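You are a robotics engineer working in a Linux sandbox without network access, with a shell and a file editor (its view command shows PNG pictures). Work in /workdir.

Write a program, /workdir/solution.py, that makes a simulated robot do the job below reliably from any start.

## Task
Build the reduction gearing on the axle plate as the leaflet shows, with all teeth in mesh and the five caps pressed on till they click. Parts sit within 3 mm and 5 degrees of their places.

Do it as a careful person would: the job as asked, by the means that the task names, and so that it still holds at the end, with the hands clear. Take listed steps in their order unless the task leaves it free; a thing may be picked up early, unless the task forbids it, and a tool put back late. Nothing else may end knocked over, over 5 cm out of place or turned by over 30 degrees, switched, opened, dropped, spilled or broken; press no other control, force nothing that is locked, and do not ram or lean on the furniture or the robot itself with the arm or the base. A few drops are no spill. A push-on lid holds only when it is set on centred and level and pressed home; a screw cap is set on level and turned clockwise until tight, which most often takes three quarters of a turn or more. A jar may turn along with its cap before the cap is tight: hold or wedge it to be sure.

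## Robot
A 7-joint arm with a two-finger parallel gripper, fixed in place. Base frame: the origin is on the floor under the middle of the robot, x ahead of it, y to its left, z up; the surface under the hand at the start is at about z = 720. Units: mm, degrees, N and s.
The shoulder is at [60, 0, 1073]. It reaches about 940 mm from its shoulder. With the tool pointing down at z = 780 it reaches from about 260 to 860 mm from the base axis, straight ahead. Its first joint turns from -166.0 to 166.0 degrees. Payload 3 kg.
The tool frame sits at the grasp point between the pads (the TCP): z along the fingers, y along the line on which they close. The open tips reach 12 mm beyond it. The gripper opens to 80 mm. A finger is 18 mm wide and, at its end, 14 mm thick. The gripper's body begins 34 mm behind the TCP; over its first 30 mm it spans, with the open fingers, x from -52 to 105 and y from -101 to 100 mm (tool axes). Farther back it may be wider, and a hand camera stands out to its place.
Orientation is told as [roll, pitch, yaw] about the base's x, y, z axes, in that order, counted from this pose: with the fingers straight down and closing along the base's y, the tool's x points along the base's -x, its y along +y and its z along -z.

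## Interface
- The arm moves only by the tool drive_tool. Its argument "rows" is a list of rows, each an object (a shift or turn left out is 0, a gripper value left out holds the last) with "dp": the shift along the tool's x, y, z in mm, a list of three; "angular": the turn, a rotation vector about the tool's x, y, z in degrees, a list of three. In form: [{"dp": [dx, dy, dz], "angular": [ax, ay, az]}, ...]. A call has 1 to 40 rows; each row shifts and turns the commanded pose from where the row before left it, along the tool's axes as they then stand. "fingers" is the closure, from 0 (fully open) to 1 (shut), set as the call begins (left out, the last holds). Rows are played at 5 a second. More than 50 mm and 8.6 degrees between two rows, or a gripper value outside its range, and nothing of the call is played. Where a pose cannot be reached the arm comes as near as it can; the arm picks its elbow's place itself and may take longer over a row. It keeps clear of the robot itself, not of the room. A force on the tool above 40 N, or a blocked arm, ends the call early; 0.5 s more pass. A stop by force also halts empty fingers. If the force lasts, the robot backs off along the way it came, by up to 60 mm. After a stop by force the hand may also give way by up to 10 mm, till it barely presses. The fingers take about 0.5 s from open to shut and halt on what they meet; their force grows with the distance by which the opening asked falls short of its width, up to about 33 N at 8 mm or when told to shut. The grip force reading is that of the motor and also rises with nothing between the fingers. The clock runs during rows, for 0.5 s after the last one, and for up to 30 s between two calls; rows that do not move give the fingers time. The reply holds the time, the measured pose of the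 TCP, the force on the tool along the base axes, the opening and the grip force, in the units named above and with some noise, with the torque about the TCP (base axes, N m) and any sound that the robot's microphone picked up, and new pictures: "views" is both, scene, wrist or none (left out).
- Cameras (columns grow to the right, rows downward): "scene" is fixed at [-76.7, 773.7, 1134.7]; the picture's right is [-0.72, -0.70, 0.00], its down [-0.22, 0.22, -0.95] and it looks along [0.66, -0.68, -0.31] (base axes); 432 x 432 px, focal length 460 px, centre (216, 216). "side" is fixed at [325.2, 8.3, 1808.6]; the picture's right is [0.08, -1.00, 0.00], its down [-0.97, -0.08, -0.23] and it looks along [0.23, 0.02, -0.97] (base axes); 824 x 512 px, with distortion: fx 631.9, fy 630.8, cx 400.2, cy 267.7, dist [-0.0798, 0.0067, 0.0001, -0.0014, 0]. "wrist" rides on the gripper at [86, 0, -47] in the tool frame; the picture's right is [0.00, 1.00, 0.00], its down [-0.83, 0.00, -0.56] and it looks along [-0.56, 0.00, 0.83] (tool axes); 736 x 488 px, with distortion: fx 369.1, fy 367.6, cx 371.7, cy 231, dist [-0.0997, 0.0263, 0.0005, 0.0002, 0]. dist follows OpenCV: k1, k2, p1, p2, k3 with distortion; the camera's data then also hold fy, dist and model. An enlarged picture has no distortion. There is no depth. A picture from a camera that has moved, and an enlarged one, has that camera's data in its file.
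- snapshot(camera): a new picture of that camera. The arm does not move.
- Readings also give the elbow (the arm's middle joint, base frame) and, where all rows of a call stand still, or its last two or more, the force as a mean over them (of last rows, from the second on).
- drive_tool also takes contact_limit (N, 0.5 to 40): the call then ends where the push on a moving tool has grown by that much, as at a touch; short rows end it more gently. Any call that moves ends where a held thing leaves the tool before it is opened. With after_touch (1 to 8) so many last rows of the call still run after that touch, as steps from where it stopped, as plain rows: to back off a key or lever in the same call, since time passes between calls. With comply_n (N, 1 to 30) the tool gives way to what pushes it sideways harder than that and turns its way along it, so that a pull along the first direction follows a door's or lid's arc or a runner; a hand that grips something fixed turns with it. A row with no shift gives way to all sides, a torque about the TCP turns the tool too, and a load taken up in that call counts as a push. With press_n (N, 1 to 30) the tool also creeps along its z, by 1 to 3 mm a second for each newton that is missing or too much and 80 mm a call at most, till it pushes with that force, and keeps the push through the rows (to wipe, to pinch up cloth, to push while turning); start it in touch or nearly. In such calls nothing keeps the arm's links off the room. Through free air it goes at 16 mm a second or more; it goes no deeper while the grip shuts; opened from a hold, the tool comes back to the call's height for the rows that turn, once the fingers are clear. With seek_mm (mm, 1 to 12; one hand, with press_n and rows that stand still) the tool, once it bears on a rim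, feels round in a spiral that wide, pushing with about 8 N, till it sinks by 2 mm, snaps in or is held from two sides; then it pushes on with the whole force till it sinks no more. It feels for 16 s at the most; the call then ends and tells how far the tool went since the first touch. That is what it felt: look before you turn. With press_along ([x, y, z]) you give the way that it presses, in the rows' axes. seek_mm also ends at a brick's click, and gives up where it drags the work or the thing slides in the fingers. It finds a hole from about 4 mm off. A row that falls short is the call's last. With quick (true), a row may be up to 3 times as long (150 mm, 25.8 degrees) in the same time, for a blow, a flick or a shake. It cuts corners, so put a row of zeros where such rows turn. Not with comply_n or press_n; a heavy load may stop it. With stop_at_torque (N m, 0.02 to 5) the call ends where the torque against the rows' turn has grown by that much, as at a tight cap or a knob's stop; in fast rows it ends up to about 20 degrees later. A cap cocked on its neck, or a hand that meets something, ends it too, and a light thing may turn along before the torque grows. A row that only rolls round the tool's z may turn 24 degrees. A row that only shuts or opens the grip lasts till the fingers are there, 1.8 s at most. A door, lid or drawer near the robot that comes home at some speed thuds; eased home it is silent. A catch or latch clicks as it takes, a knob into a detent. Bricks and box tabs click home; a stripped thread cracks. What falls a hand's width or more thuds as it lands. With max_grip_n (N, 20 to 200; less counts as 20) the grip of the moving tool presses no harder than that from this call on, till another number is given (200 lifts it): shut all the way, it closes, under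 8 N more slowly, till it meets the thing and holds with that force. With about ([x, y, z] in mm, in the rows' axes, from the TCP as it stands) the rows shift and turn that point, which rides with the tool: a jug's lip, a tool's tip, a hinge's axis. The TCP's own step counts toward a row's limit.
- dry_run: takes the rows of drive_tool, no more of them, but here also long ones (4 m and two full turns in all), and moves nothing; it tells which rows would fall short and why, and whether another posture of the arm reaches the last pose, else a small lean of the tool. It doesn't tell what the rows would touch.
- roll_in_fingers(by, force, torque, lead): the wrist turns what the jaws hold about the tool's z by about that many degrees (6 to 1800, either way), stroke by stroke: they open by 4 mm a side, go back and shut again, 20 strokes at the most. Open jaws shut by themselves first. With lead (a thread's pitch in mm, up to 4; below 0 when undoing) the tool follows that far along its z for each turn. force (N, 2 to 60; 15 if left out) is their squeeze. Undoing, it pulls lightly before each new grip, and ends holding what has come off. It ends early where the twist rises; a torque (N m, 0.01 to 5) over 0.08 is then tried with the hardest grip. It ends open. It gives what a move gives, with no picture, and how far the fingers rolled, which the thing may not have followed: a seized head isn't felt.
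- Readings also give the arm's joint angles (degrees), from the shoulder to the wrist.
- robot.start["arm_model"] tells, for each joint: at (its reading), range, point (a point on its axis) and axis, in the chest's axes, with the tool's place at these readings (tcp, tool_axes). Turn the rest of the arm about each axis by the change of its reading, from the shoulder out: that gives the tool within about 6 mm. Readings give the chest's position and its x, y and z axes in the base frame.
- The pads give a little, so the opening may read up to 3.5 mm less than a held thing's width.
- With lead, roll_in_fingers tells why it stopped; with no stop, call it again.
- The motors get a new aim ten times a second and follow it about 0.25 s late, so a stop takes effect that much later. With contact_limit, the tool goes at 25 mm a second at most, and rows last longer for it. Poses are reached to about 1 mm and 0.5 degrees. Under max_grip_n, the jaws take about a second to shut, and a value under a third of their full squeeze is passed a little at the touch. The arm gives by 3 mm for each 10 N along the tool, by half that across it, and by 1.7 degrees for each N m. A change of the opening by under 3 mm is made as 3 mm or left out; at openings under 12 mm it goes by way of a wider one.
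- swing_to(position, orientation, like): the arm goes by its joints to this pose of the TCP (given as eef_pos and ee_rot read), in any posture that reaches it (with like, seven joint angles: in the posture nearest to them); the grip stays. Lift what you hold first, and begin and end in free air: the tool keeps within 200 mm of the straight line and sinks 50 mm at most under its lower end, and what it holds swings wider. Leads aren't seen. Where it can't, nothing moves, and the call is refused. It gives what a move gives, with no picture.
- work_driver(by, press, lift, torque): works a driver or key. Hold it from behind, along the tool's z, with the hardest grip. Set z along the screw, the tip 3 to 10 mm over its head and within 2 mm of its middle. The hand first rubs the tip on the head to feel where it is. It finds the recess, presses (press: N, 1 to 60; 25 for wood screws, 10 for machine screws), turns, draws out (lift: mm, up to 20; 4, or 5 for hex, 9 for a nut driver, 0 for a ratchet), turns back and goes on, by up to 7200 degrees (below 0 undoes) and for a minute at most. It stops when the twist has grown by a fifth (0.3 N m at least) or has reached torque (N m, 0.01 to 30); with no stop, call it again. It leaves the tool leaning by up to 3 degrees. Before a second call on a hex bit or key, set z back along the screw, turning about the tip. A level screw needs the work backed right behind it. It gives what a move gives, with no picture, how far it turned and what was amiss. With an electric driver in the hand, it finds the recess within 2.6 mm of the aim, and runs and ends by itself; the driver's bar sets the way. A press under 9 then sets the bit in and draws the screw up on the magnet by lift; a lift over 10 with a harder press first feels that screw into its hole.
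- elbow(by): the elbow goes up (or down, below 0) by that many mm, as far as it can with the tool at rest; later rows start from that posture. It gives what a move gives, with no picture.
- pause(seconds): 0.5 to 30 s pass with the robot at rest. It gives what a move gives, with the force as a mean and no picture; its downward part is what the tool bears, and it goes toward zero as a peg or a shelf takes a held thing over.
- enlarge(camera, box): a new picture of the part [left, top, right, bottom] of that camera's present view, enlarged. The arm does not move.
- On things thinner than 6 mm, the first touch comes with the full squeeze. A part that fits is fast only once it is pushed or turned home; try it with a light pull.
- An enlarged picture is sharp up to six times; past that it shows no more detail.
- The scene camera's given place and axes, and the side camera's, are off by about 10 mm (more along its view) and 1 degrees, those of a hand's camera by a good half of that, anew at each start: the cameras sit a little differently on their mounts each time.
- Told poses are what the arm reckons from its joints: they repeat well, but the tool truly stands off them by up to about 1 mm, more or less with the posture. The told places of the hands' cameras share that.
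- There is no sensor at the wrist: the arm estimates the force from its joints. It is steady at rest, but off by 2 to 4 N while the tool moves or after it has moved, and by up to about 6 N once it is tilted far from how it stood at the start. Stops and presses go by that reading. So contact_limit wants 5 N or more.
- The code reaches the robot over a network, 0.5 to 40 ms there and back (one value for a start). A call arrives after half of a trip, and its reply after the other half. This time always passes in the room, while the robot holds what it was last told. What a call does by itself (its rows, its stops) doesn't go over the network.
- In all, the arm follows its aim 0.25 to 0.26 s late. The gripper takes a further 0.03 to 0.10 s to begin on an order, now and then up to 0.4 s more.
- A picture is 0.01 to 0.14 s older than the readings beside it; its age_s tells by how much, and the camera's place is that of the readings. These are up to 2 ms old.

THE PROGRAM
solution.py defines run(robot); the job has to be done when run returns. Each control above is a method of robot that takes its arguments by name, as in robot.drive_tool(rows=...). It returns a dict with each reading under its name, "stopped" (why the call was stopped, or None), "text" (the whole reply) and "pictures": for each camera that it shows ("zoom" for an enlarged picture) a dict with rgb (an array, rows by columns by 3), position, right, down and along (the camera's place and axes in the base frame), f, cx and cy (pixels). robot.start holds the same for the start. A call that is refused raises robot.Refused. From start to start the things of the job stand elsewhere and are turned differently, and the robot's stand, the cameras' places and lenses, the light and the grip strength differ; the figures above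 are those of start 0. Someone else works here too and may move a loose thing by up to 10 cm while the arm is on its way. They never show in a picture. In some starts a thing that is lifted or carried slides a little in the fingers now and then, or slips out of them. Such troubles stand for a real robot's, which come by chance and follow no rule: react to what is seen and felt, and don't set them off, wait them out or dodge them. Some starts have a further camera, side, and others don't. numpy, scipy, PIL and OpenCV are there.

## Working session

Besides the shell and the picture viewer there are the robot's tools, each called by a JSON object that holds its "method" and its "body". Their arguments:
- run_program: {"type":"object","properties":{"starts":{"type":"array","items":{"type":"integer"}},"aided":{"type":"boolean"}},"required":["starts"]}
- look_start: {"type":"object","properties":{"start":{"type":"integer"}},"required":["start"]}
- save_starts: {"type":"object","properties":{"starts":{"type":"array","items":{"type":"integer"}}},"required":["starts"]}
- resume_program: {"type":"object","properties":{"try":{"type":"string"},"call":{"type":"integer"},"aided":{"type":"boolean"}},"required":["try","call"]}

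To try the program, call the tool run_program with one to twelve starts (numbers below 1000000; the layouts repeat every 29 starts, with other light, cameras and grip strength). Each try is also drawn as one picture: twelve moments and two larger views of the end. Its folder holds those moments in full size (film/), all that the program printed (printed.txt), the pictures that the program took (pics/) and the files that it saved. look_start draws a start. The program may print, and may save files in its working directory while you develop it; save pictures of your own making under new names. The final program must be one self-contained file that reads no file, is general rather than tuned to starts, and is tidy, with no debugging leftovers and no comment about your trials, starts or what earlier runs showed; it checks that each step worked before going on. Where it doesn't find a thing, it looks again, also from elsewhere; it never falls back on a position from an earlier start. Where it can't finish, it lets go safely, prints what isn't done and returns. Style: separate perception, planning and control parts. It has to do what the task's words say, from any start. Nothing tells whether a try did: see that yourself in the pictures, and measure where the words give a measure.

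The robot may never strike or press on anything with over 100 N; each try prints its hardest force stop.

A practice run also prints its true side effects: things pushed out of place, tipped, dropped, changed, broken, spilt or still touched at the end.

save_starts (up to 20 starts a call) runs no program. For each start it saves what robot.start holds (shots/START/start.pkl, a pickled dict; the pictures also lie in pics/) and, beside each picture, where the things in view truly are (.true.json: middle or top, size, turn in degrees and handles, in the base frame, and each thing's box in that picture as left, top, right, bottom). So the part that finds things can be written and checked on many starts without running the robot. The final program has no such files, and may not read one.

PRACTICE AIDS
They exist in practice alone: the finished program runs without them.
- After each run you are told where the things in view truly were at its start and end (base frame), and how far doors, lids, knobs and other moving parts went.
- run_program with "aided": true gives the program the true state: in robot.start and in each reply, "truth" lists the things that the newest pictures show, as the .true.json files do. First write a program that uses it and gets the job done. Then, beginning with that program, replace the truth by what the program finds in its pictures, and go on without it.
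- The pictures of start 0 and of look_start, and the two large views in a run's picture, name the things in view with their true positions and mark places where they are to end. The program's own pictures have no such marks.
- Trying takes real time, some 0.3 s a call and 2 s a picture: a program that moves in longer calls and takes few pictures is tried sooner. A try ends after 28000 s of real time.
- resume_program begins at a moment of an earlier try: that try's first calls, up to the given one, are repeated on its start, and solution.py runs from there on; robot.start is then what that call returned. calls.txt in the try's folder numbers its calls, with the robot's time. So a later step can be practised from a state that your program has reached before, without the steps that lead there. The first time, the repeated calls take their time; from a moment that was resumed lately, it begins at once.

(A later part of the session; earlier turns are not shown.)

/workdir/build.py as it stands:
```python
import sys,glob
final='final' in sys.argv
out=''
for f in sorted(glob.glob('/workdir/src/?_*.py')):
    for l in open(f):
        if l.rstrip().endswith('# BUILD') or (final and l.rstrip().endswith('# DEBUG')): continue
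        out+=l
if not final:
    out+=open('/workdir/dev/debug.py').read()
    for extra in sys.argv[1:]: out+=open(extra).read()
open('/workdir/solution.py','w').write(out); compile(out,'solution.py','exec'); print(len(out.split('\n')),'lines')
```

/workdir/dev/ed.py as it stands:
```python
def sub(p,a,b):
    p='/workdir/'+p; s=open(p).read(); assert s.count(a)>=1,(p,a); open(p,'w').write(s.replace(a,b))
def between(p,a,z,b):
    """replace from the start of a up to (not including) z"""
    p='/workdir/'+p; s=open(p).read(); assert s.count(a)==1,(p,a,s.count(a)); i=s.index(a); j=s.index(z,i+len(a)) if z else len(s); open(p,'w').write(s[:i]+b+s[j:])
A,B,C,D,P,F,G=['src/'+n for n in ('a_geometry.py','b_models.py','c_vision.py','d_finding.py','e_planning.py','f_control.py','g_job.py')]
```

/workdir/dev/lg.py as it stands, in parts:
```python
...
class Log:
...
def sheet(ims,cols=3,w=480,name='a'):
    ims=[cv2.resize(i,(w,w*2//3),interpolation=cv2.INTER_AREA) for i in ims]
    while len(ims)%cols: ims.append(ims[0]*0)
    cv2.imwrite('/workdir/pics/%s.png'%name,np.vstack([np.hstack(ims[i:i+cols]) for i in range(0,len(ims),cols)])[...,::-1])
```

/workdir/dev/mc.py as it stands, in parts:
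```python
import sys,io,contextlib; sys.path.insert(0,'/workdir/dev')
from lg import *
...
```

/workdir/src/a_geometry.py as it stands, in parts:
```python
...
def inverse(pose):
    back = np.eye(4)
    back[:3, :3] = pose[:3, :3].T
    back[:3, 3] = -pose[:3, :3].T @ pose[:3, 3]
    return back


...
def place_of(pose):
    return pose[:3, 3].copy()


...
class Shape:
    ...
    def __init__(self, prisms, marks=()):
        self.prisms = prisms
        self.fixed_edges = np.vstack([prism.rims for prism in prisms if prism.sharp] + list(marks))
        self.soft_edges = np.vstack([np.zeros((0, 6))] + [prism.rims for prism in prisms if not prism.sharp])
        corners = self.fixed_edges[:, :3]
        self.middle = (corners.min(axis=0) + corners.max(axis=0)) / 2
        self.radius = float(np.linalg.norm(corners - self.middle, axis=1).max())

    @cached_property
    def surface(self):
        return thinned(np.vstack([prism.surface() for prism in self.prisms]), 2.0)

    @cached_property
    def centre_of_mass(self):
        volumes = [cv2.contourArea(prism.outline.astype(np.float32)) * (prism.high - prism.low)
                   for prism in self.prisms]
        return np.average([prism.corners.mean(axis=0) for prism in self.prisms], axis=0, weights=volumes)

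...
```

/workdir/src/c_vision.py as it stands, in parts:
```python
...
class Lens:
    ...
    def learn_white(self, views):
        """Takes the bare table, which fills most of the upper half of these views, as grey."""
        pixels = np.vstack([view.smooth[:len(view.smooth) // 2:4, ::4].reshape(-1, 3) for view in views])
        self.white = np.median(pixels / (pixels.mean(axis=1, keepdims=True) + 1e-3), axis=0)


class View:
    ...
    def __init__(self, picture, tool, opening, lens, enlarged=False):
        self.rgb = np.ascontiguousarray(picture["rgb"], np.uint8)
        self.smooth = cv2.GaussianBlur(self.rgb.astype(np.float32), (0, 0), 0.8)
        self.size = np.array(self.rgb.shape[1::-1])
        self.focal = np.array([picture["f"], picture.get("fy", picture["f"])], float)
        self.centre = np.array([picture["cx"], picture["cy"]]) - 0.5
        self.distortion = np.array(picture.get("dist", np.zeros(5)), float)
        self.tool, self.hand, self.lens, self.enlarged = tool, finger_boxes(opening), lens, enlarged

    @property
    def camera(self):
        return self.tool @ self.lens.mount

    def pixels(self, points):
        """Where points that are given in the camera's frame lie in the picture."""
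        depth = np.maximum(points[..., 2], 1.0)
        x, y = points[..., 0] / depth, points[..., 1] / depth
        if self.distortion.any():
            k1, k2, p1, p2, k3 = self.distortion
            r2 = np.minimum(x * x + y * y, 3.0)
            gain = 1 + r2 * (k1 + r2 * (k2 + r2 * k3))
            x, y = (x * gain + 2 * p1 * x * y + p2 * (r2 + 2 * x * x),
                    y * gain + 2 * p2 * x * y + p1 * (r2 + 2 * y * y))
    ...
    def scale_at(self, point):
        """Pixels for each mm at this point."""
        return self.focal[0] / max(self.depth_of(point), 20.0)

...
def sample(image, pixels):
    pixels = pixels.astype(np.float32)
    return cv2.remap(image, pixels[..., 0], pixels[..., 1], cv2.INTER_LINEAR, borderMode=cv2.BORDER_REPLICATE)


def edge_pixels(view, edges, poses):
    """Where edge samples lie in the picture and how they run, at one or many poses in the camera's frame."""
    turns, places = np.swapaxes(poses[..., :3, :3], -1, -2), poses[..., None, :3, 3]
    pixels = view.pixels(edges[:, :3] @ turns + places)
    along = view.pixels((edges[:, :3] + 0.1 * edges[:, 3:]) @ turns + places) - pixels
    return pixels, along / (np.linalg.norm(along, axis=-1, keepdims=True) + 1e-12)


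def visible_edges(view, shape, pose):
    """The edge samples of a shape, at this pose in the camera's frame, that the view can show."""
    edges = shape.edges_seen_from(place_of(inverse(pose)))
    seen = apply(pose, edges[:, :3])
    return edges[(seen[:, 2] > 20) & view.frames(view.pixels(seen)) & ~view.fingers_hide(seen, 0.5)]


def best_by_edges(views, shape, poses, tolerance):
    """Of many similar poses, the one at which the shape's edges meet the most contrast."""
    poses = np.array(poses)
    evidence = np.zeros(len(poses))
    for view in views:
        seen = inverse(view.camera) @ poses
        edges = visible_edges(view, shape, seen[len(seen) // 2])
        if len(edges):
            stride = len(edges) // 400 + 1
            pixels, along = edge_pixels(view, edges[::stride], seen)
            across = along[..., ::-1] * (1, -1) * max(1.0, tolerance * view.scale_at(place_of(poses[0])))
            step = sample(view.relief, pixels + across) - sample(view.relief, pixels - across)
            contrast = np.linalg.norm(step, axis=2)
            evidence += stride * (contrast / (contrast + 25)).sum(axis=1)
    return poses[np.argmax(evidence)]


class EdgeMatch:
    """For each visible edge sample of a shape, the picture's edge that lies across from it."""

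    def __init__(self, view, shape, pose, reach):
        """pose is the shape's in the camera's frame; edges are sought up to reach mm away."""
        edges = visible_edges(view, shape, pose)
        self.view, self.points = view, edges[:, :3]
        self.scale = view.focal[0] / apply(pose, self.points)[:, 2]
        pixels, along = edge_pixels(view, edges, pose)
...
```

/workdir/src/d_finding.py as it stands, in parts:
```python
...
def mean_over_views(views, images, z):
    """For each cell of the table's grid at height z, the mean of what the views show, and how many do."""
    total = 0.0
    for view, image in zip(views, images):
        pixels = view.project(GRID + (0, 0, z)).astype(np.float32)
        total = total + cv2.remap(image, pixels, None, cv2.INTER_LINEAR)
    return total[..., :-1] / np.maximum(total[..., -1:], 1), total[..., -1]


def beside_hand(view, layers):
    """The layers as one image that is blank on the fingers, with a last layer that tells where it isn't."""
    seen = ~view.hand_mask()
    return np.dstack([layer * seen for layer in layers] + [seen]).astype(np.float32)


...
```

```bash
cd /workdir && cat > /tmp/e.py <<'E'
import sys; sys.path.insert(0,'/workdir/dev')
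from ed import *
sub(C,'''        self.smooth = cv2.GaussianBlur(self.rgb.astype(np.float32), (0, 0), 0.8)
''','')
sub(C,'''    @cached_property
    def relief(self):''','''    @property
    def smooth(self):
        return cv2.GaussianBlur(self.rgb.astype(np.float32), (0, 0), 0.8)

    @cached_property
    def relief(self):''')
sub(C,'''    @cached_property
    def balanced(self):''','''    @property
    def balanced(self):''')
sub(C,'view.smooth[:len(view.smooth) // 2:4','view.smooth[:len(view.rgb) // 2:4')
between(C,'def best_by_edges(','class EdgeMatch','''def edge_contrast(view, edges, poses, width):
    """For each pose in the camera's frame, how much contrast there is within so many pixels across these edges."""
    pixels, along = edge_pixels(view, edges, poses)
    across = along[..., ::-1] * (width, -width)
    contrast = np.linalg.norm(sample(view.relief, pixels + across) - sample(view.relief, pixels - across), axis=2)
    return (contrast / (contrast + 25)).sum(axis=1)


def best_by_edges(views, shape, poses, tolerance):
    """Of many similar poses, the one at which the shape's edges meet the most contrast."""
    poses = np.array(poses)
    evidence = np.zeros(len(poses))
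    for view in views:
        seen = inverse(view.camera) @ poses
        edges = visible_edges(view, shape, seen[len(seen) // 2])
        if len(edges):
            stride, width = len(edges) // 400 + 1, max(1.0, tolerance * view.scale_at(place_of(poses[0])))
            evidence += stride * np.concatenate([edge_contrast(view, edges[::stride], batch, width)
                                                 for batch in np.array_split(seen, len(seen) // 200 + 1)])
    return poses[np.argmax(evidence)]


''')
sub(D,'cv2.remap(image, pixels, None','cv2.remap(image.astype(np.float32), pixels, None')
sub(D,'''+ [seen]).astype(np.float32)''','''+ [seen])''')
E
python /tmp/e.py && python dev/mem.py 023_start62
```

```text
import [46, 100]
[(0, 'look_round'), (12, 'calibrate'), (21, 'look_at'), (57, 'pick'), (58, 'check_grip'), (59, 'check_plate')]
views [65, 118] 0.1s
leaflet [155, 237] 1.8s
plate [191, 250] 1.0s
board [196, 268] 0.8s
blobs [193, 332] 4.7s
[838.69033604 232.72172754 720.        ] [654.50357404 205.82836708 719.99999736] [669.68342641 450.34918682 720.00000051] [16, 187, 140, 159, 3963, 154, 164, 153, 14, 31, 2761, 1616, 1358, 363, 198, 1902, 1164, 970, 367, 63]
[736 486]
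calibration 9 [  1.85  -4.38  12.47   0.46  -0.1   -0.11   2.16  -1.88 -13.74  -0.02   0.09   0.05] 0.10436747560984456 [764.35608483 218.3829494  719.91344838]
calib [260, 322] 1.3s
(array([[  0.00302092,   0.99999544,  -0.00000019, 653.52335548],
       [ -0.99999544,   0.00302092,  -0.00000013, 204.59172739],
       [ -0.00000013,   0.00000019,   1.        , 719.73503694],
       [  0.        ,   0.        ,   0.        ,   1.        ]]), 0.5263383984565735)
trackplate [223, 322] 0.4s
blobs [246, 345] 5.1s
spot black [681. 168. 769.] 0.48
spot black [654. 198. 787.] 0.45
spot black [647. 243. 784.] 0.4
spots [224, 325] 0.7s
```

```bash
cd /workdir && python build.py
```

```text
2354 lines
```

{"method": "run_program", "body": {"starts": [116,117,120,124,129,148,155]}}

```text
start 116: the program ran to its end; ended at 1163 s after 664 calls; force stops 0; side effects: none; picture: runs/025_start116/film.png
truly, at the start (base frame, mm): axle plate middle [517.0, 14.0, 756.0], turned 168.0 degrees; short spacer middle [457.0, 301.0, 725.0], turned 34.0 degrees; short spacer middle [799.0, 397.0, 725.0], turned 0.0 degrees; medium spacer middle [399.0, 217.0, 729.0], turned -32.0 degrees; long spacer middle [732.0, 316.0, 733.0], turned -176.0 degrees; extra long spacer middle [712.0, 257.0, 737.0], turned 126.0 degrees; hand crank middle [473.0, 458.0, 749.0], turned -24.0 degrees; red gear middle [655.0, -162.0, 727.0], turned 102.0 degrees; yellow gear middle [540.0, -154.0, 727.0], turned -30.0 degrees; green gear middle [669.0, -278.0, 727.0], turned -170.0 degrees; blue gear middle [690.0, 133.0, 727.0], turned 33.0 degrees; axle cap middle [563.0, 163.0, 727.0], turned -93.0 degrees; axle cap middle [760.0, 87.0, 727.0], turned 95.0 degrees;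 axle cap middle [707.0, -128.0, 727.0], turned 36.0 degrees; axle cap middle [701.0, -54.0, 727.0], turned -43.0 degrees; axle cap middle [535.0, 126.0, 727.0], turned 49.0 degrees
truly, at the end (base frame, mm): axle plate middle [517.0, 14.0, 756.0], turned 168.0 degrees; short spacer middle [569.0, 10.0, 738.0], turned -36.0 degrees; short spacer middle [537.0, 3.0, 738.0], turned -162.0 degrees; medium spacer middle [510.0, 24.0, 742.0], turned 147.0 degrees; long spacer middle [475.0, 15.0, 746.0], turned -171.0 degrees; extra long spacer middle [444.0, 38.0, 750.0], turned 115.0 degrees; hand crank middle [582.0, 8.0, 772.0], turned 169.0 degrees; red gear middle [538.0, 3.0, 750.0], turned 91.0 degrees; yellow gear middle [510.0, 23.0, 758.0], turned -49.0 degrees; green gear middle [475.0, 15.0, 766.0], turned -173.0 degrees; blue gear middle [444.0, 38.0, 774.0], turned 5.0 degrees; axle cap middle [538.0, 3.0, 766.0], turned -147.0 degrees; axle cap middle [444.0, 38.0, 790.0], turned 56.0 degrees; axle cap middle [474.0, 15.0, 782.0], turned 12.0 degrees; axle cap middle [510.0, 23.0, 774.0], turned -66.0 degrees; axle cap middle [569.0, 10.0, 790.0], turned 8.0 degrees
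END left 0 views 125 real 1219 cpu 49 MB 325

start 117: the program ran to its end; ended at 1129 s after 694 calls; force stops 0; side effects: none; picture: runs/025_start117/film.png
truly, at the start (base frame, mm): axle plate middle [680.0, 205.0, 756.0], turned -5.0 degrees; short spacer middle [739.0, 354.0, 725.0], turned 7.0 degrees; short spacer middle [489.0, 383.0, 725.0], turned 122.0 degrees; medium spacer middle [407.0, 206.0, 729.0], turned -155.0 degrees; long spacer middle [540.0, 248.0, 733.0], turned 68.0 degrees; extra long spacer middle [663.0, 310.0, 737.0], turned 143.0 degrees; hand crank middle [401.0, 371.0, 749.0], turned 104.0 degrees; red gear middle [576.0, 84.0, 727.0], turned 94.0 degrees; yellow gear middle [654.0, 72.0, 727.0], turned 15.0 degrees; green gear middle [502.0, 66.0, 727.0], turned -118.0 degrees; blue gear middle [584.0, -87.0, 727.0], turned 92.0 degrees; axle cap middle [429.0, 123.0, 727.0], turned -42.0 degrees; axle cap middle [641.0, -35.0, 727.0], turned 76.0 degrees; axle cap middle [484.0, -82.0, 727.0], turned 102.0 degrees; axle cap middle [646.0, -99.0, 727.0], turned -69.0 degrees; axle cap middle [664.0, -166.0, 727.0], turned 52.0 degrees
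truly, at the end (base frame, mm): axle plate middle [680.0, 205.0, 756.0], turned -5.0 degrees; short spacer middle [658.0, 214.0, 738.0], turned -37.0 degrees; short spacer middle [628.0, 203.0, 738.0], turned 64.0 degrees; medium spacer middle [688.0, 196.0, 742.0], turned -139.0 degrees; long spacer middle [723.0, 209.0, 746.0], turned 106.0 degrees; extra long spacer middle [755.0, 189.0, 750.0], turned 150.0 degrees; hand crank middle [615.0, 204.0, 772.0], turned -5.0 degrees; red gear middle [659.0, 214.0, 750.0], turned 63.0 degrees; yellow gear middle [688.0, 197.0, 758.0], turned -23.0 degrees; green gear middle [723.0, 209.0, 766.0], turned -146.0 degrees; blue gear middle [756.0, 189.0, 774.0], turned 72.0 degrees; axle cap middle [628.0, 203.0, 790.0], turned -86.0 degrees; axle cap middle [688.0, 196.0, 774.0], turned 55.0 degrees; axle cap middle [658.0, 214.0, 766.0], turned 87.0 degrees; axle cap middle [722.0, 209.0, 782.0], turned -83.0 degrees; axle cap middle [756.0, 189.0, 790.0], turned 38.0 degrees
END left 0 views 135 real 1216 cpu 76 MB 331

start 120: the program ran to its end; ended at 1264 s after 730 calls; force stops 0; side effects: none; picture: runs/025_start120/film.png
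truly, at the start (base frame, mm): axle plate middle [654.0, 205.0, 756.0], turned -90.0 degrees; short spacer middle [548.0, 262.0, 725.0], turned 101.0 degrees; short spacer middle [782.0, 296.0, 725.0], turned -16.0 degrees; medium spacer middle [789.0, 463.0, 729.0], turned -33.0 degrees; long spacer middle [549.0, 193.0, 733.0], turned 20.0 degrees; extra long spacer middle [744.0, 286.0, 737.0], turned 54.0 degrees; hand crank middle [699.0, 604.0, 749.0], turned -1.0 degrees; red gear middle [797.0, 23.0, 727.0], turned -70.0 degrees; yellow gear middle [613.0, -189.0, 727.0], turned -23.0 degrees; green gear middle [434.0, -43.0, 727.0], turned 130.0 degrees; blue gear middle [765.0, 218.0, 727.0], turned -85.0 degrees; axle cap middle [715.0, -13.0, 727.0], turned 106.0 degrees; axle cap middle [697.0, -115.0, 727.0], turned -90.0 degrees; axle cap middle [476.0, 143.0, 727.0], turned -160.0 degrees; axle cap middle [749.0, 132.0, 727.0], turned 52.0 degrees; axle cap middle [733.0, 65.0, 727.0], turned -127.0 degrees
truly, at the end (base frame, mm): axle plate middle [654.0, 205.0, 756.0], turned -90.0 degrees; short spacer middle [661.0, 227.0, 738.0], turned -130.0 degrees; medium spacer middle [647.0, 196.0, 742.0], turned 156.0 degrees; extra long spacer middle [646.0, 128.0, 750.0], turned -161.0 degrees; hand crank middle [647.0, 270.0, 772.0], turned -91.0 degrees; red gear middle [661.0, 227.0, 750.0], turned -21.0 degrees; yellow gear middle [647.0, 196.0, 758.0], turned 72.0 degrees; green gear middle [662.0, 163.0, 766.0], turned -171.0 degrees; blue gear middle [646.0, 128.0, 774.0], turned -41.0 degrees; axle cap middle [646.0, 196.0, 774.0], turned 178.0 degrees; axle cap middle [661.0, 227.0, 766.0], turned -8.0 degrees; axle cap middle [647.0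, 257.0, 790.0], turned -111.0 degrees; axle cap middle [646.0, 128.0, 790.0], turned 112.0 degrees; axle cap middle [662.0, 163.0, 782.0], turned -39.0 degrees; leaflet middle [945.0, 231.0, 853.0], turned -90.0 degrees; peg board middle [670.0, 450.0, 735.0], turned -90.0 degrees
END left 0 views 135 real 1309 cpu 60 MB 330

start 124: the program ran to its end; ended at 1196 s after 696 calls; force stops 0; side effects: none; picture: runs/025_start124/film.png
truly, at the start (base frame, mm): axle plate middle [604.0, 102.0, 756.0], turned -92.0 degrees; short spacer middle [618.0, 342.0, 731.0], turned -22.0 degrees; short spacer middle [506.0, 65.0, 725.0], turned -43.0 degrees; medium spacer middle [617.0, 378.0, 735.0], turned -146.0 degrees; long spacer middle [702.0, 175.0, 733.0], turned -138.0 degrees; extra long spacer middle [493.0, 486.0, 737.0], turned -18.0 degrees; hand crank middle [725.0, 91.0, 749.0], turned -155.0 degrees; red gear middle [594.0, -71.0, 727.0], turned 103.0 degrees; yellow gear middle [398.0, 81.0, 727.0], turned -14.0 degrees; green gear middle [522.0, -109.0, 727.0], turned 88.0 degrees; blue gear middle [720.0, -172.0, 727.0], turned -180.0 degrees; axle cap middle [764.0, 162.0, 727.0], turned 147.0 degrees; axle cap middle [701.0, -65.0, 727.0], turned 165.0 degrees; axle cap middle [506.0, -197.0, 727.0], turned -112.0 degrees; axle cap middle [541.0, -256.0, 727.0], turned -136.0 degrees; axle cap middle [748.0, 42.0, 727.0], turned 24.0 degrees
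truly, at the end (base frame, mm): axle plate middle [604.0, 102.0, 756.0], turned -92.0 degrees; short spacer middle [612.0, 124.0, 738.0], turned 123.0 degrees; short spacer middle [598.0, 154.0, 738.0], turned 31.0 degrees; medium spacer middle [596.0, 94.0, 742.0], turned -50.0 degrees; long spacer middle [610.0, 60.0, 746.0], turned 13.0 degrees; extra long spacer middle [593.0, 26.0, 750.0], turned 63.0 degrees; hand crank middle [599.0, 167.0, 772.0], turned -91.0 degrees; red gear middle [611.0, 124.0, 750.0], turned 155.0 degrees; yellow gear middle [596.0, 93.0, 758.0], turned 39.0 degrees; green gear middle [610.0, 60.0, 766.0], turned 158.0 degrees; blue gear middle [593.0, 26.0, 774.0], turned -112.0 degrees; axle cap middle [593.0, 26.0, 790.0], turned -144.0 degrees; axle cap middle [596.0, 93.0, 774.0], turned -120.0 degrees; axle cap middle [598.0, 154.0, 790.0], turned -16.0 degrees; axle cap middle [611.0, 124.0, 766.0], turned -43.0 degrees; axle cap middle [610.0, 60.0, 782.0], turned 94.0 degrees
END left 0 views 137 real 1231 cpu 74 MB 339

start 129: the program ran to its end; ended at 1341 s after 753 calls; force stops 0; side effects: none; picture: runs/025_start129/film.png
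truly, at the start (base frame, mm): axle plate middle [573.0, -54.0, 756.0], turned 8.0 degrees; short spacer middle [893.0, 264.0, 725.0], turned -7.0 degrees; short spacer middle [531.0, 237.0, 725.0], turned -14.0 degrees; medium spacer middle [776.0, 75.0, 729.0], turned 58.0 degrees; long spacer middle [717.0, 87.0, 733.0], turned -124.0 degrees; extra long spacer middle [669.0, 402.0, 737.0], turned 118.0 degrees; hand crank middle [845.0, 296.0, 749.0], turned 82.0 degrees; red gear middle [699.0, -393.0, 727.0], turned 111.0 degrees; yellow gear middle [618.0, -420.0, 727.0], turned -115.0 degrees; green gear middle [742.0, -267.0, 727.0], turned 132.0 degrees; blue gear middle [792.0, -67.0, 727.0], turned 25.0 degrees; axle cap middle [848.0, 82.0, 727.0], turned -15.0 degrees; axle cap middle [792.0, 5.0, 727.0], turned -63.0 degrees; axle cap middle [854.0, -24.0, 727.0], turned -67.0 degrees; axle cap middle [815.0, -288.0, 727.0], turned -13.0 degrees; axle cap middle [813.0, -211.0, 727.0], turned 104.0 degrees
truly, at the end (base frame, mm): axle plate middle [573.0, -54.0, 756.0], turned 8.0 degrees; short spacer middle [550.0, -51.0, 738.0], turned -132.0 degrees; short spacer middle [523.0, -68.0, 738.0], turned -49.0 degrees; medium spacer middle [583.0, -61.0, 742.0], turned 105.0 degrees; long spacer middle [614.0, -41.0, 746.0], turned -113.0 degrees; extra long spacer middle [651.0, -52.0, 750.0], turned 133.0 degrees; hand crank middle [510.0, -70.0, 772.0], turned 8.0 degrees; red gear middle [550.0, -51.0, 750.0], turned 147.0 degrees; yellow gear middle [583.0, -61.0, 758.0], turned -98.0 degrees; green gear middle [614.0, -41.0, 766.0], turned 136.0 degrees; blue gear middle [651.0, -52.0, 774.0], turned 16.0 degrees; axle cap middle [583.0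, -61.0, 774.0], turned -28.0 degrees; axle cap middle [523.0, -68.0, 790.0], turned -74.0 degrees; axle cap middle [614.0, -41.0, 782.0], turned -102.0 degrees; axle cap middle [650.0, -52.0, 790.0], turned 67.0 degrees; axle cap middle [550.0, -51.0, 766.0], turned 93.0 degrees
END left 0 views 137 real 1365 cpu 62 MB 325

start 148: the program ran to its end; ended at 1830 s after 1037 calls; force stops 1, the hardest at 40 N; side effects: none; picture: runs/025_start148/film.png
truly, at the start (base frame, mm): axle plate middle [486.0, 275.0, 756.0], turned 1.0 degrees; short spacer middle [544.0, 130.0, 725.0], turned -127.0 degrees; short spacer middle [701.0, 273.0, 725.0], turned -19.0 degrees; medium spacer middle [642.0, 609.0, 729.0], turned 0.0 degrees; long spacer middle [501.0, 428.0, 733.0], turned 17.0 degrees; extra long spacer middle [437.0, 371.0, 737.0], turned -153.0 degrees; hand crank middle [811.0, 461.0, 749.0], turned 58.0 degrees; red gear middle [493.0, 146.0, 727.0], turned -180.0 degrees; yellow gear middle [754.0, -67.0, 727.0], turned -30.0 degrees; green gear middle [506.0, -44.0, 727.0], turned 131.0 degrees; blue gear middle [617.0, -200.0, 727.0], turned -116.0 degrees; axle cap middle [730.0, 375.0, 727.0], turned 124.0 degrees; axle cap middle [637.0, 75.0, 727.0], turned 126.0 degrees; axle cap middle [726.0, 205.0, 727.0], turned -128.0 degrees; axle cap middle [663.0, -117.0, 727.0], turned -112.0 degrees; axle cap middle [403.0, -5.0, 727.0], turned 73.0 degrees
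truly, at the end (base frame, mm): axle plate middle [486.0, 275.0, 756.0], turned 1.0 degrees; short spacer middle [434.0, 267.0, 738.0], turned -154.0 degrees; short spacer middle [463.0, 282.0, 738.0], turned -70.0 degrees; medium spacer middle [495.0, 267.0, 742.0], turned 67.0 degrees; long spacer middle [528.0, 284.0, 746.0], turned -4.0 degrees; extra long spacer middle [563.0, 268.0, 750.0], turned -149.0 degrees; hand crank middle [421.0, 267.0, 772.0], turned 2.0 degrees; red gear middle [463.0, 282.0, 750.0], turned 140.0 degrees; yellow gear middle [495.0, 268.0, 758.0], turned -40.0 degrees; green gear middle [528.0, 284.0, 766.0], turned 112.0 degrees; blue gear middle [563.0, 268.0, 774.0], turned -107.0 degrees; axle cap middle [563.0, 268.0, 790.0], turned 80.0 degrees; axle cap middle [463.0, 281.0, 766.0], turned 96.0 degrees; axle cap middle [528.0, 284.0, 782.0], turned -167.0 degrees; axle cap middle [495.0, 268.0, 774.0], turned -118.0 degrees; axle cap middle [434.0, 267.0, 790.0], turned 60.0 degrees
The short spacer for axle 2: the short spacer is no longer between the fingers; looking again.
The hand crank for axle 1: the hand crank is no longer between the fingers; looking again.
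END left 0 views 206 real 1770 cpu 156 MB 365

start 155: the program ran to its end; ended at 1134 s after 646 calls; force stops 0; side effects: none; picture: runs/025_start155/film.png
truly, at the start (base frame, mm): axle plate middle [501.0, 171.0, 756.0], turned 167.0 degrees; short spacer middle [617.0, 477.0, 731.0], turned -164.0 degrees; short spacer middle [659.0, 228.0, 725.0], turned -73.0 degrees; medium spacer middle [501.0, 362.0, 729.0], turned 38.0 degrees; long spacer middle [693.0, 351.0, 733.0], turned -52.0 degrees; extra long spacer middle [702.0, 233.0, 737.0], turned 144.0 degrees; hand crank middle [708.0, 450.0, 749.0], turned -111.0 degrees; red gear middle [660.0, 23.0, 727.0], turned 3.0 degrees; yellow gear middle [666.0, -78.0, 727.0], turned -30.0 degrees; green gear middle [596.0, -185.0, 727.0], turned -110.0 degrees; blue gear middle [524.0, 26.0, 727.0], turned -10.0 degrees; axle cap middle [804.0, -185.0, 727.0], turned 173.0 degrees; axle cap middle [526.0, -213.0, 727.0], turned -137.0 degrees; axle cap middle [783.0, -134.0, 727.0], turned -49.0 degrees; axle cap middle [729.0, 85.0, 727.0], turned 114.0 degrees; axle cap middle [569.0, -81.0, 727.0], turned -143.0 degrees
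truly, at the end (base frame, mm): axle plate middle [501.0, 171.0, 756.0], turned 167.0 degrees; short spacer middle [553.0, 166.0, 738.0], turned -126.0 degrees; long spacer middle [459.0, 173.0, 746.0], turned -53.0 degrees; extra long spacer middle [428.0, 197.0, 750.0], turned 146.0 degrees; hand crank middle [565.0, 164.0, 772.0], turned 167.0 degrees; red gear middle [521.0, 160.0, 750.0], turned -18.0 degrees; yellow gear middle [494.0, 181.0, 758.0], turned -57.0 degrees; green gear middle [458.0, 174.0, 766.0], turned -111.0 degrees; blue gear middle [428.0, 197.0, 774.0], turned -53.0 degrees; axle cap middle [428.0, 197.0, 790.0], turned 158.0 degrees; axle cap middle [553.0, 166.0, 790.0], turned -146.0 degrees; axle cap middle [458.0, 173.0, 782.0], turned -75.0 degrees; axle cap middle [494.0, 181.0, 774.0], turned 69.0 degrees; axle cap middle [521.0, 160.0, 766.0], turned -167.0 degrees; peg board middle [600.0, 382.0, 735.0], turned -96.0 degrees; leaflet middle [897.0, 163.0, 853.0], turned -91.0 degrees
END left 0 views 121 real 1160 cpu 47 MB 328
```

```bash
cd /workdir; grep -n -B12 -A14 "STOP" runs/025_start148/out.txt | cut -c1-230 | head -90
```

```text
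24-  grip 14.0 [ 0.23 -0.24  0.1 ]
25-  realign [ 0.2 -0.4 -0.1] [-0.2 -0.   0.4]
26-#64   held [-0.23 -0.05 -1.03] [-0.   0.1  0. ] 0.96 14.0
27-#65   plate [-0.27  0.01  0.1 ] 720.4 1.17 0.65
28-  realign [0.2 0.6 0.4] [ 0.3  0.4 -0.3]
29-  down [-0.3 -0.  -1. ] 14.6 17.6 [-0.7 -0.3  0.1] 14.0
30-#66   plate [ 0.08 -0.1  -0.  ] 720.4 1.21 0.63
31-  seated [0.03 0.21 0.63] 0.0 0.73
32-STEP short spacer 1
33-  grasp True False 6.0 34 [ 0.   0.  13.8] 0 6.7
34-#67   pregrasp [0.21 0.12 0.  ] -0.0 1.92
35-  grip 14.0 [-0.45  0.47 -0.2 ]
36:  STOP stopped in row 24: the held thing left the tool; the commanded pose is now the measured one [645.2, 289.3, 753.3] [0.3, 0.1, 1.4]
37-The short spacer for axle 2: the short spacer is no longer between the fingers; looking again.
38-STEP short spacer 1
39-#80 #81 #82 plate [485.9 275.1 720.1] 1.04 0.59
40-#83 #84 #85 inspect yellow 245 [ 498. -451.  737.] 3 ('short spacer', array([ 498.6, -461.2,  739. ]), 735.9, 52) 0.36
41-#86 #87 inspect yellow 198 [650. 289. 730.] 2 ('short spacer', array([652. , 290. , 725.3]), 720.3, 0) 1.88
42-#88 #89 #90 plate [486.  275.  720.2] 1.01 0.6
43-  grasp True False 6.0 34 [ 0.   0.  13.8] 0 6.7
44-#91   pregrasp [0.37 0.3  0.  ] -0.0 1.92
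45-  grip 14.7 [-0.34 -0.04 -0.5 ]
46-  realign [-0.6  0.3 -0.8] [ 0.1 -0.3 -0. ]
47-#92   held [ 0.31 -0.06 -0.13] [-0. -0. -0.] 0.98 14.7
48-#93   plate [ 0.28  0.17 -0.06] 720.1 1.02 0.77
49-  realign [ 0.5 -0.1 -0.2] [-0.2  0.  -0. ]
50-  down [-0.3  0.2  0.1] 0.3 4.0 [ 0.2 -0.3  0.1] 14.7
--
132-  realign [-1.9 -1.4 -2.1] [-0.  -0.   0.1]
133-#124   held [-0.05 -0.08  0.13] [-0.1  0.3  0. ] 0.91 26.0
134-#125   plate [ 0.12 -0.06  0.05] 720.0 1.19 0.83
135-  realign [0.3 1.  0.4] [-0.3  0.   0.1]
136-  down [-0.1 -0.2  1.1] 0.1 4.0 [-0.5 -0.2  2.6] 26.0
137-#126   plate [-0.23 -0.04 -0.06] 719.9 1.14 0.66
138-  seated [-0.01 -0.27 -0.11] 0.1 0.86
139-STEP hand crank 0
140-  grasp False False 4.3 30 [-4.3 16.  61.2] 24 12.9
141-#127   pregrasp [ 0.21 -0.02 -0.  ] -0.3 1.69
142-  grip 11.3 [-0.12 -0.03 -0.5 ]
143-  set down [505.  95. 774.] [ 0.2 24.  53.6] 0 0.0
144:  STOP stopped in row 14: the held thing left the tool; the commanded pose is now the measured one [720.9, 254.7, 802.7] [-0.5, 1.0, 0.6]
145-The hand crank for axle 1: the hand crank is no longer between the fingers; looking again.
146-STEP hand crank 0
147-#140 #141 #142 plate [486.  275.1 720.2] 1.01 0.71
148-#143 #144 #145 inspect black 2155 [682. 258. 739.] 3 ('hand crank', array([693.9, 252.8, 730.7]), 735.2, 99) 1.62
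149-#146 #147 #148 plate [485.9 275.1 720.3] 1.0 0.69
150-  grasp False False 19.5 34 [-21.2   0.    8. ] 92 15.0
151-#149   pregrasp [ 0.16  0.08 -0.  ] -0.2 1.71
152-  grip 14.5 [-0.11 -0.29 -0.1 ]
153-  set down [505.  95. 753.] [ 14.9 -66.   32.9] 26 4.2
154-#150   held [-0.17 -0.12  0.41] [0.  0.3 0.1] 0.9 14.5
155-   at [ 0.  -0.1  0.1]
156-#151 #152 #153 inspect black 1540 [499.  83. 754.] 3 ('hand crank', array([497.3, 131.3, 747.9]), 720.0, 1) 0.01
157-STEP hand crank 0
158-#166 #167 #168 plate [486.  275.1 720.1] 1.05 0.72
159-#169 #170 inspect black 2058 [618.   5. 740.] 2 ('hand crank', array([631.2,  12.6, 730.3]), 734.8, 99) 1.44
160-#171 #172 #173 plate [486.1 275.1 720.1] 1.03 0.7
161-  grasp False False 5.3 30 [-51.2 -32.    7. ] 92 12.2
162-#174   pregrasp [ 0.   -0.49  0.  ] -0.0 1.6
163-  grip 10.8 [-0.27  0.68 -0.69]
164-  set down [589. -28. 773.] [  1.3 -88.   53. ] 4 0.3
165-#175   held [-0.03  0.34 -0.36] [ 0.1 -0.  -0.5] 0.89 10.8
166-   at [-0.2 -1.1 -0.5]
167-#176 #177 inspect black 1540 [568. -22. 746.] 2 ('hand crank', array([569.1, -22.4, 748.2]), 720.2, 0) 1.67
168-STEP hand crank 0
169-  grasp True False 2.6 36 [ 0.   0.  33.8] 0 15.3
170-#178   pregrasp [ 0.11  0.12 -0.  ] 0.0 1.68
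171:  STOP stopped in row 1: the force on the tool passed its limit at 40 N (the readings are from after the stop); the c [556.9, -22.6, 753.8] [-1.6, 1.2, -0.7]
172-  grip 17.9 [0.57 0.22 0.55]
173-  realign [-0.1  0.4 -0.6] [-0.2 -0.4  0.2]
174-#179   held [-1.22  0.07 -0.67] [-0.3  0.4  4.2] 0.88 17.9
175-#180   plate [-0.23  0.04  0.24] 720.4 1.1 0.81
176-  realign [-0.1 -0.  -0.4] [ 0.1  0.1 -0.2]
177-  down [-0.2 -0.2  0.9] -0.1 4.0 [0.1 1.2 0.8] 17.9
178-#181   held [-0.04  0.09  0.06] [-0.  -0.   0.2] 0.89 17.9
179-  crank -0.0
180-#182   plate [0.16 0.01 0.11] 720.5 1.07 0.74
181-  seated [-0.07 -0.22 -0.1 ] 0.7 0.82
182-STEP axle cap 0
183-  grasp True False 4.6 33 [ 0.   0.  13.8] 0 8.7
184-#183   pregrasp [ 0.65  0.11 -0.  ] 0.0 1.94
185-  grip 13.8 [ 0.12  0.06 -0.7 ]
```

View /workdir/runs/025_start148/film.png

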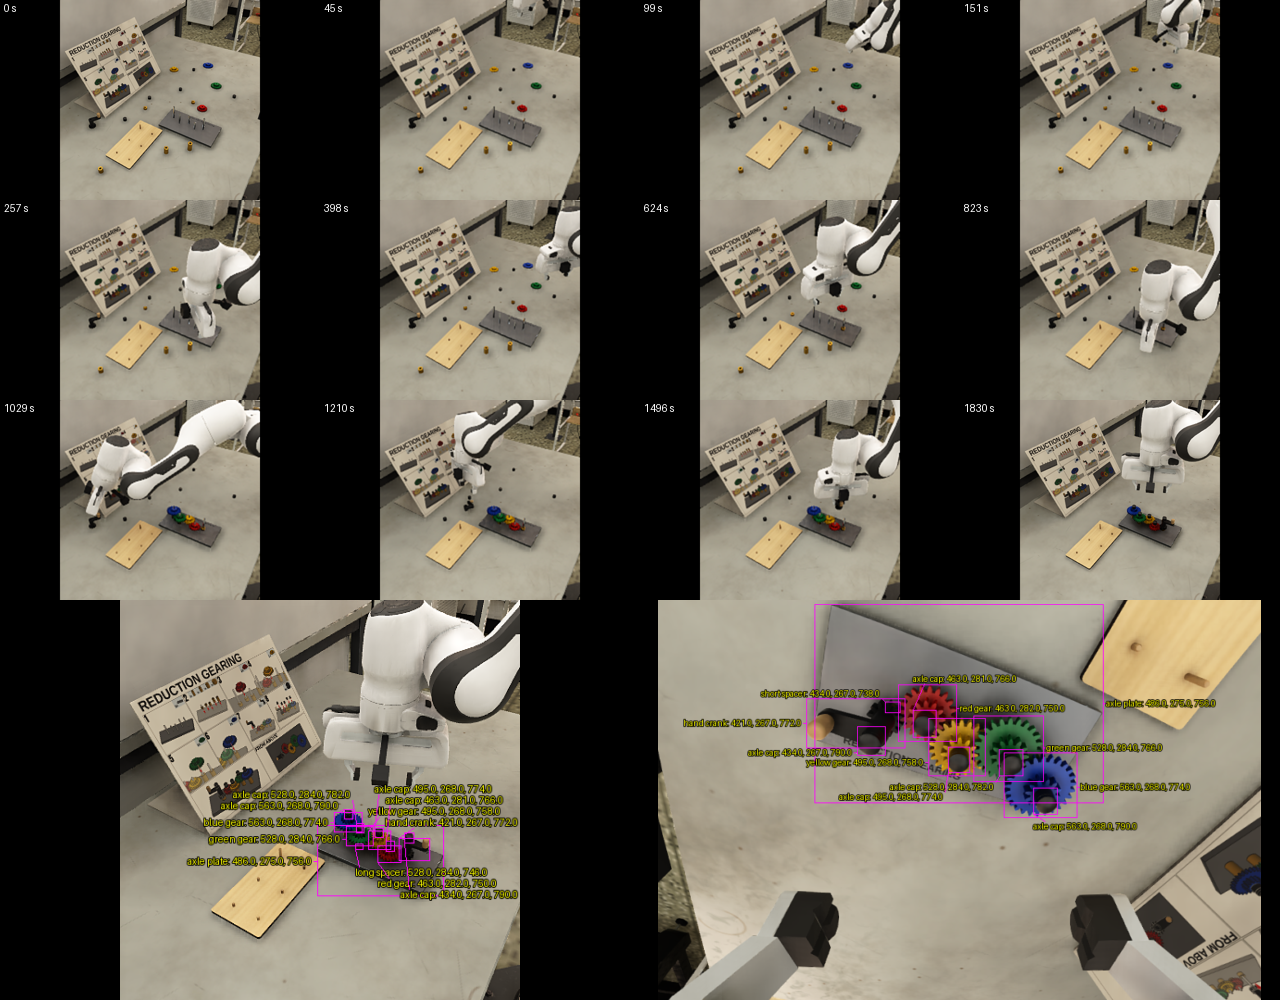

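```bash
cd /workdir && grep -H "passed its limit" runs/0[1-2]*/out.txt runs/0[0-2]*/printed.txt 2>/dev/null | sed 's/(the readings are from after the stop)//; s/the force on the tool passed its limit//' | cut -c1-170 | sort -u | tail -30; grep -n "max_grip" -r dev src | head -5; python - <<'E'
import sys; sys.path.insert(0,'/workdir/dev')
from lg import *
L=Log('025_start148')
sheet([L.view(i).rgb for i in (149,150,151,152,153,169)],3,420)
E
```

```text
runs/018_start6/out.txt:  STOP stopped in row 19:  at 40 N ; the  [607.1, 166.9, 745.9] [0.5, 0.7, 0.3]
runs/018_start6/out.txt:  STOP stopped in row 2:  at 40 N ; the c [606.9, 167.1, 745.6] [0.3, -0.1, 1.6]
runs/019_start10/out.txt:  STOP stopped in row 1:  at 40 N ; the c [427.5, 197.5, 785.5] [-0.2, -0.1, 0.0]
runs/019_start12/out.txt:  STOP stopped in row 1:  at 40 N ; the c [736.0, 124.3, 738.2] [1.0, -1.2, 1.4]
runs/019_start5/out.txt:  STOP stopped in row 1:  at 40 N ; the c [629.5, -175.5, 738.7] [-0.2, 1.1, -3.2]
runs/020_start37/out.txt:  STOP stopped in row 1:  at 40 N ; the c [572.2, -136.9, 732.2] [-5.0, 0.9, -1.2]
runs/020_start37/out.txt:  STOP stopped in row 24:  at 40 N ; the  [572.1, -137.0, 734.1] [-4.5, 1.1, -3.4]
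runs/020_start40/out.txt:  STOP stopped in row 2:  at 40 N ; the c [535.9, 206.1, 785.3] [-3.5, 0.8, 2.5]
runs/020_start42/out.txt:  STOP stopped in row 24:  at 40 N ; the  [566.7, -225.3, 734.7] [1.0, 0.0, 1.1]
runs/023_start69/out.txt:  STOP stopped in row 3:  at 40 N ; the c [434.0, 219.7, 796.2] [-2.6, -2.1, -1.1]
runs/025_start148/out.txt:  STOP stopped in row 1:  at 40 N ; the c [556.9, -22.6, 753.8] [-1.6, 1.2, -0.7]
```

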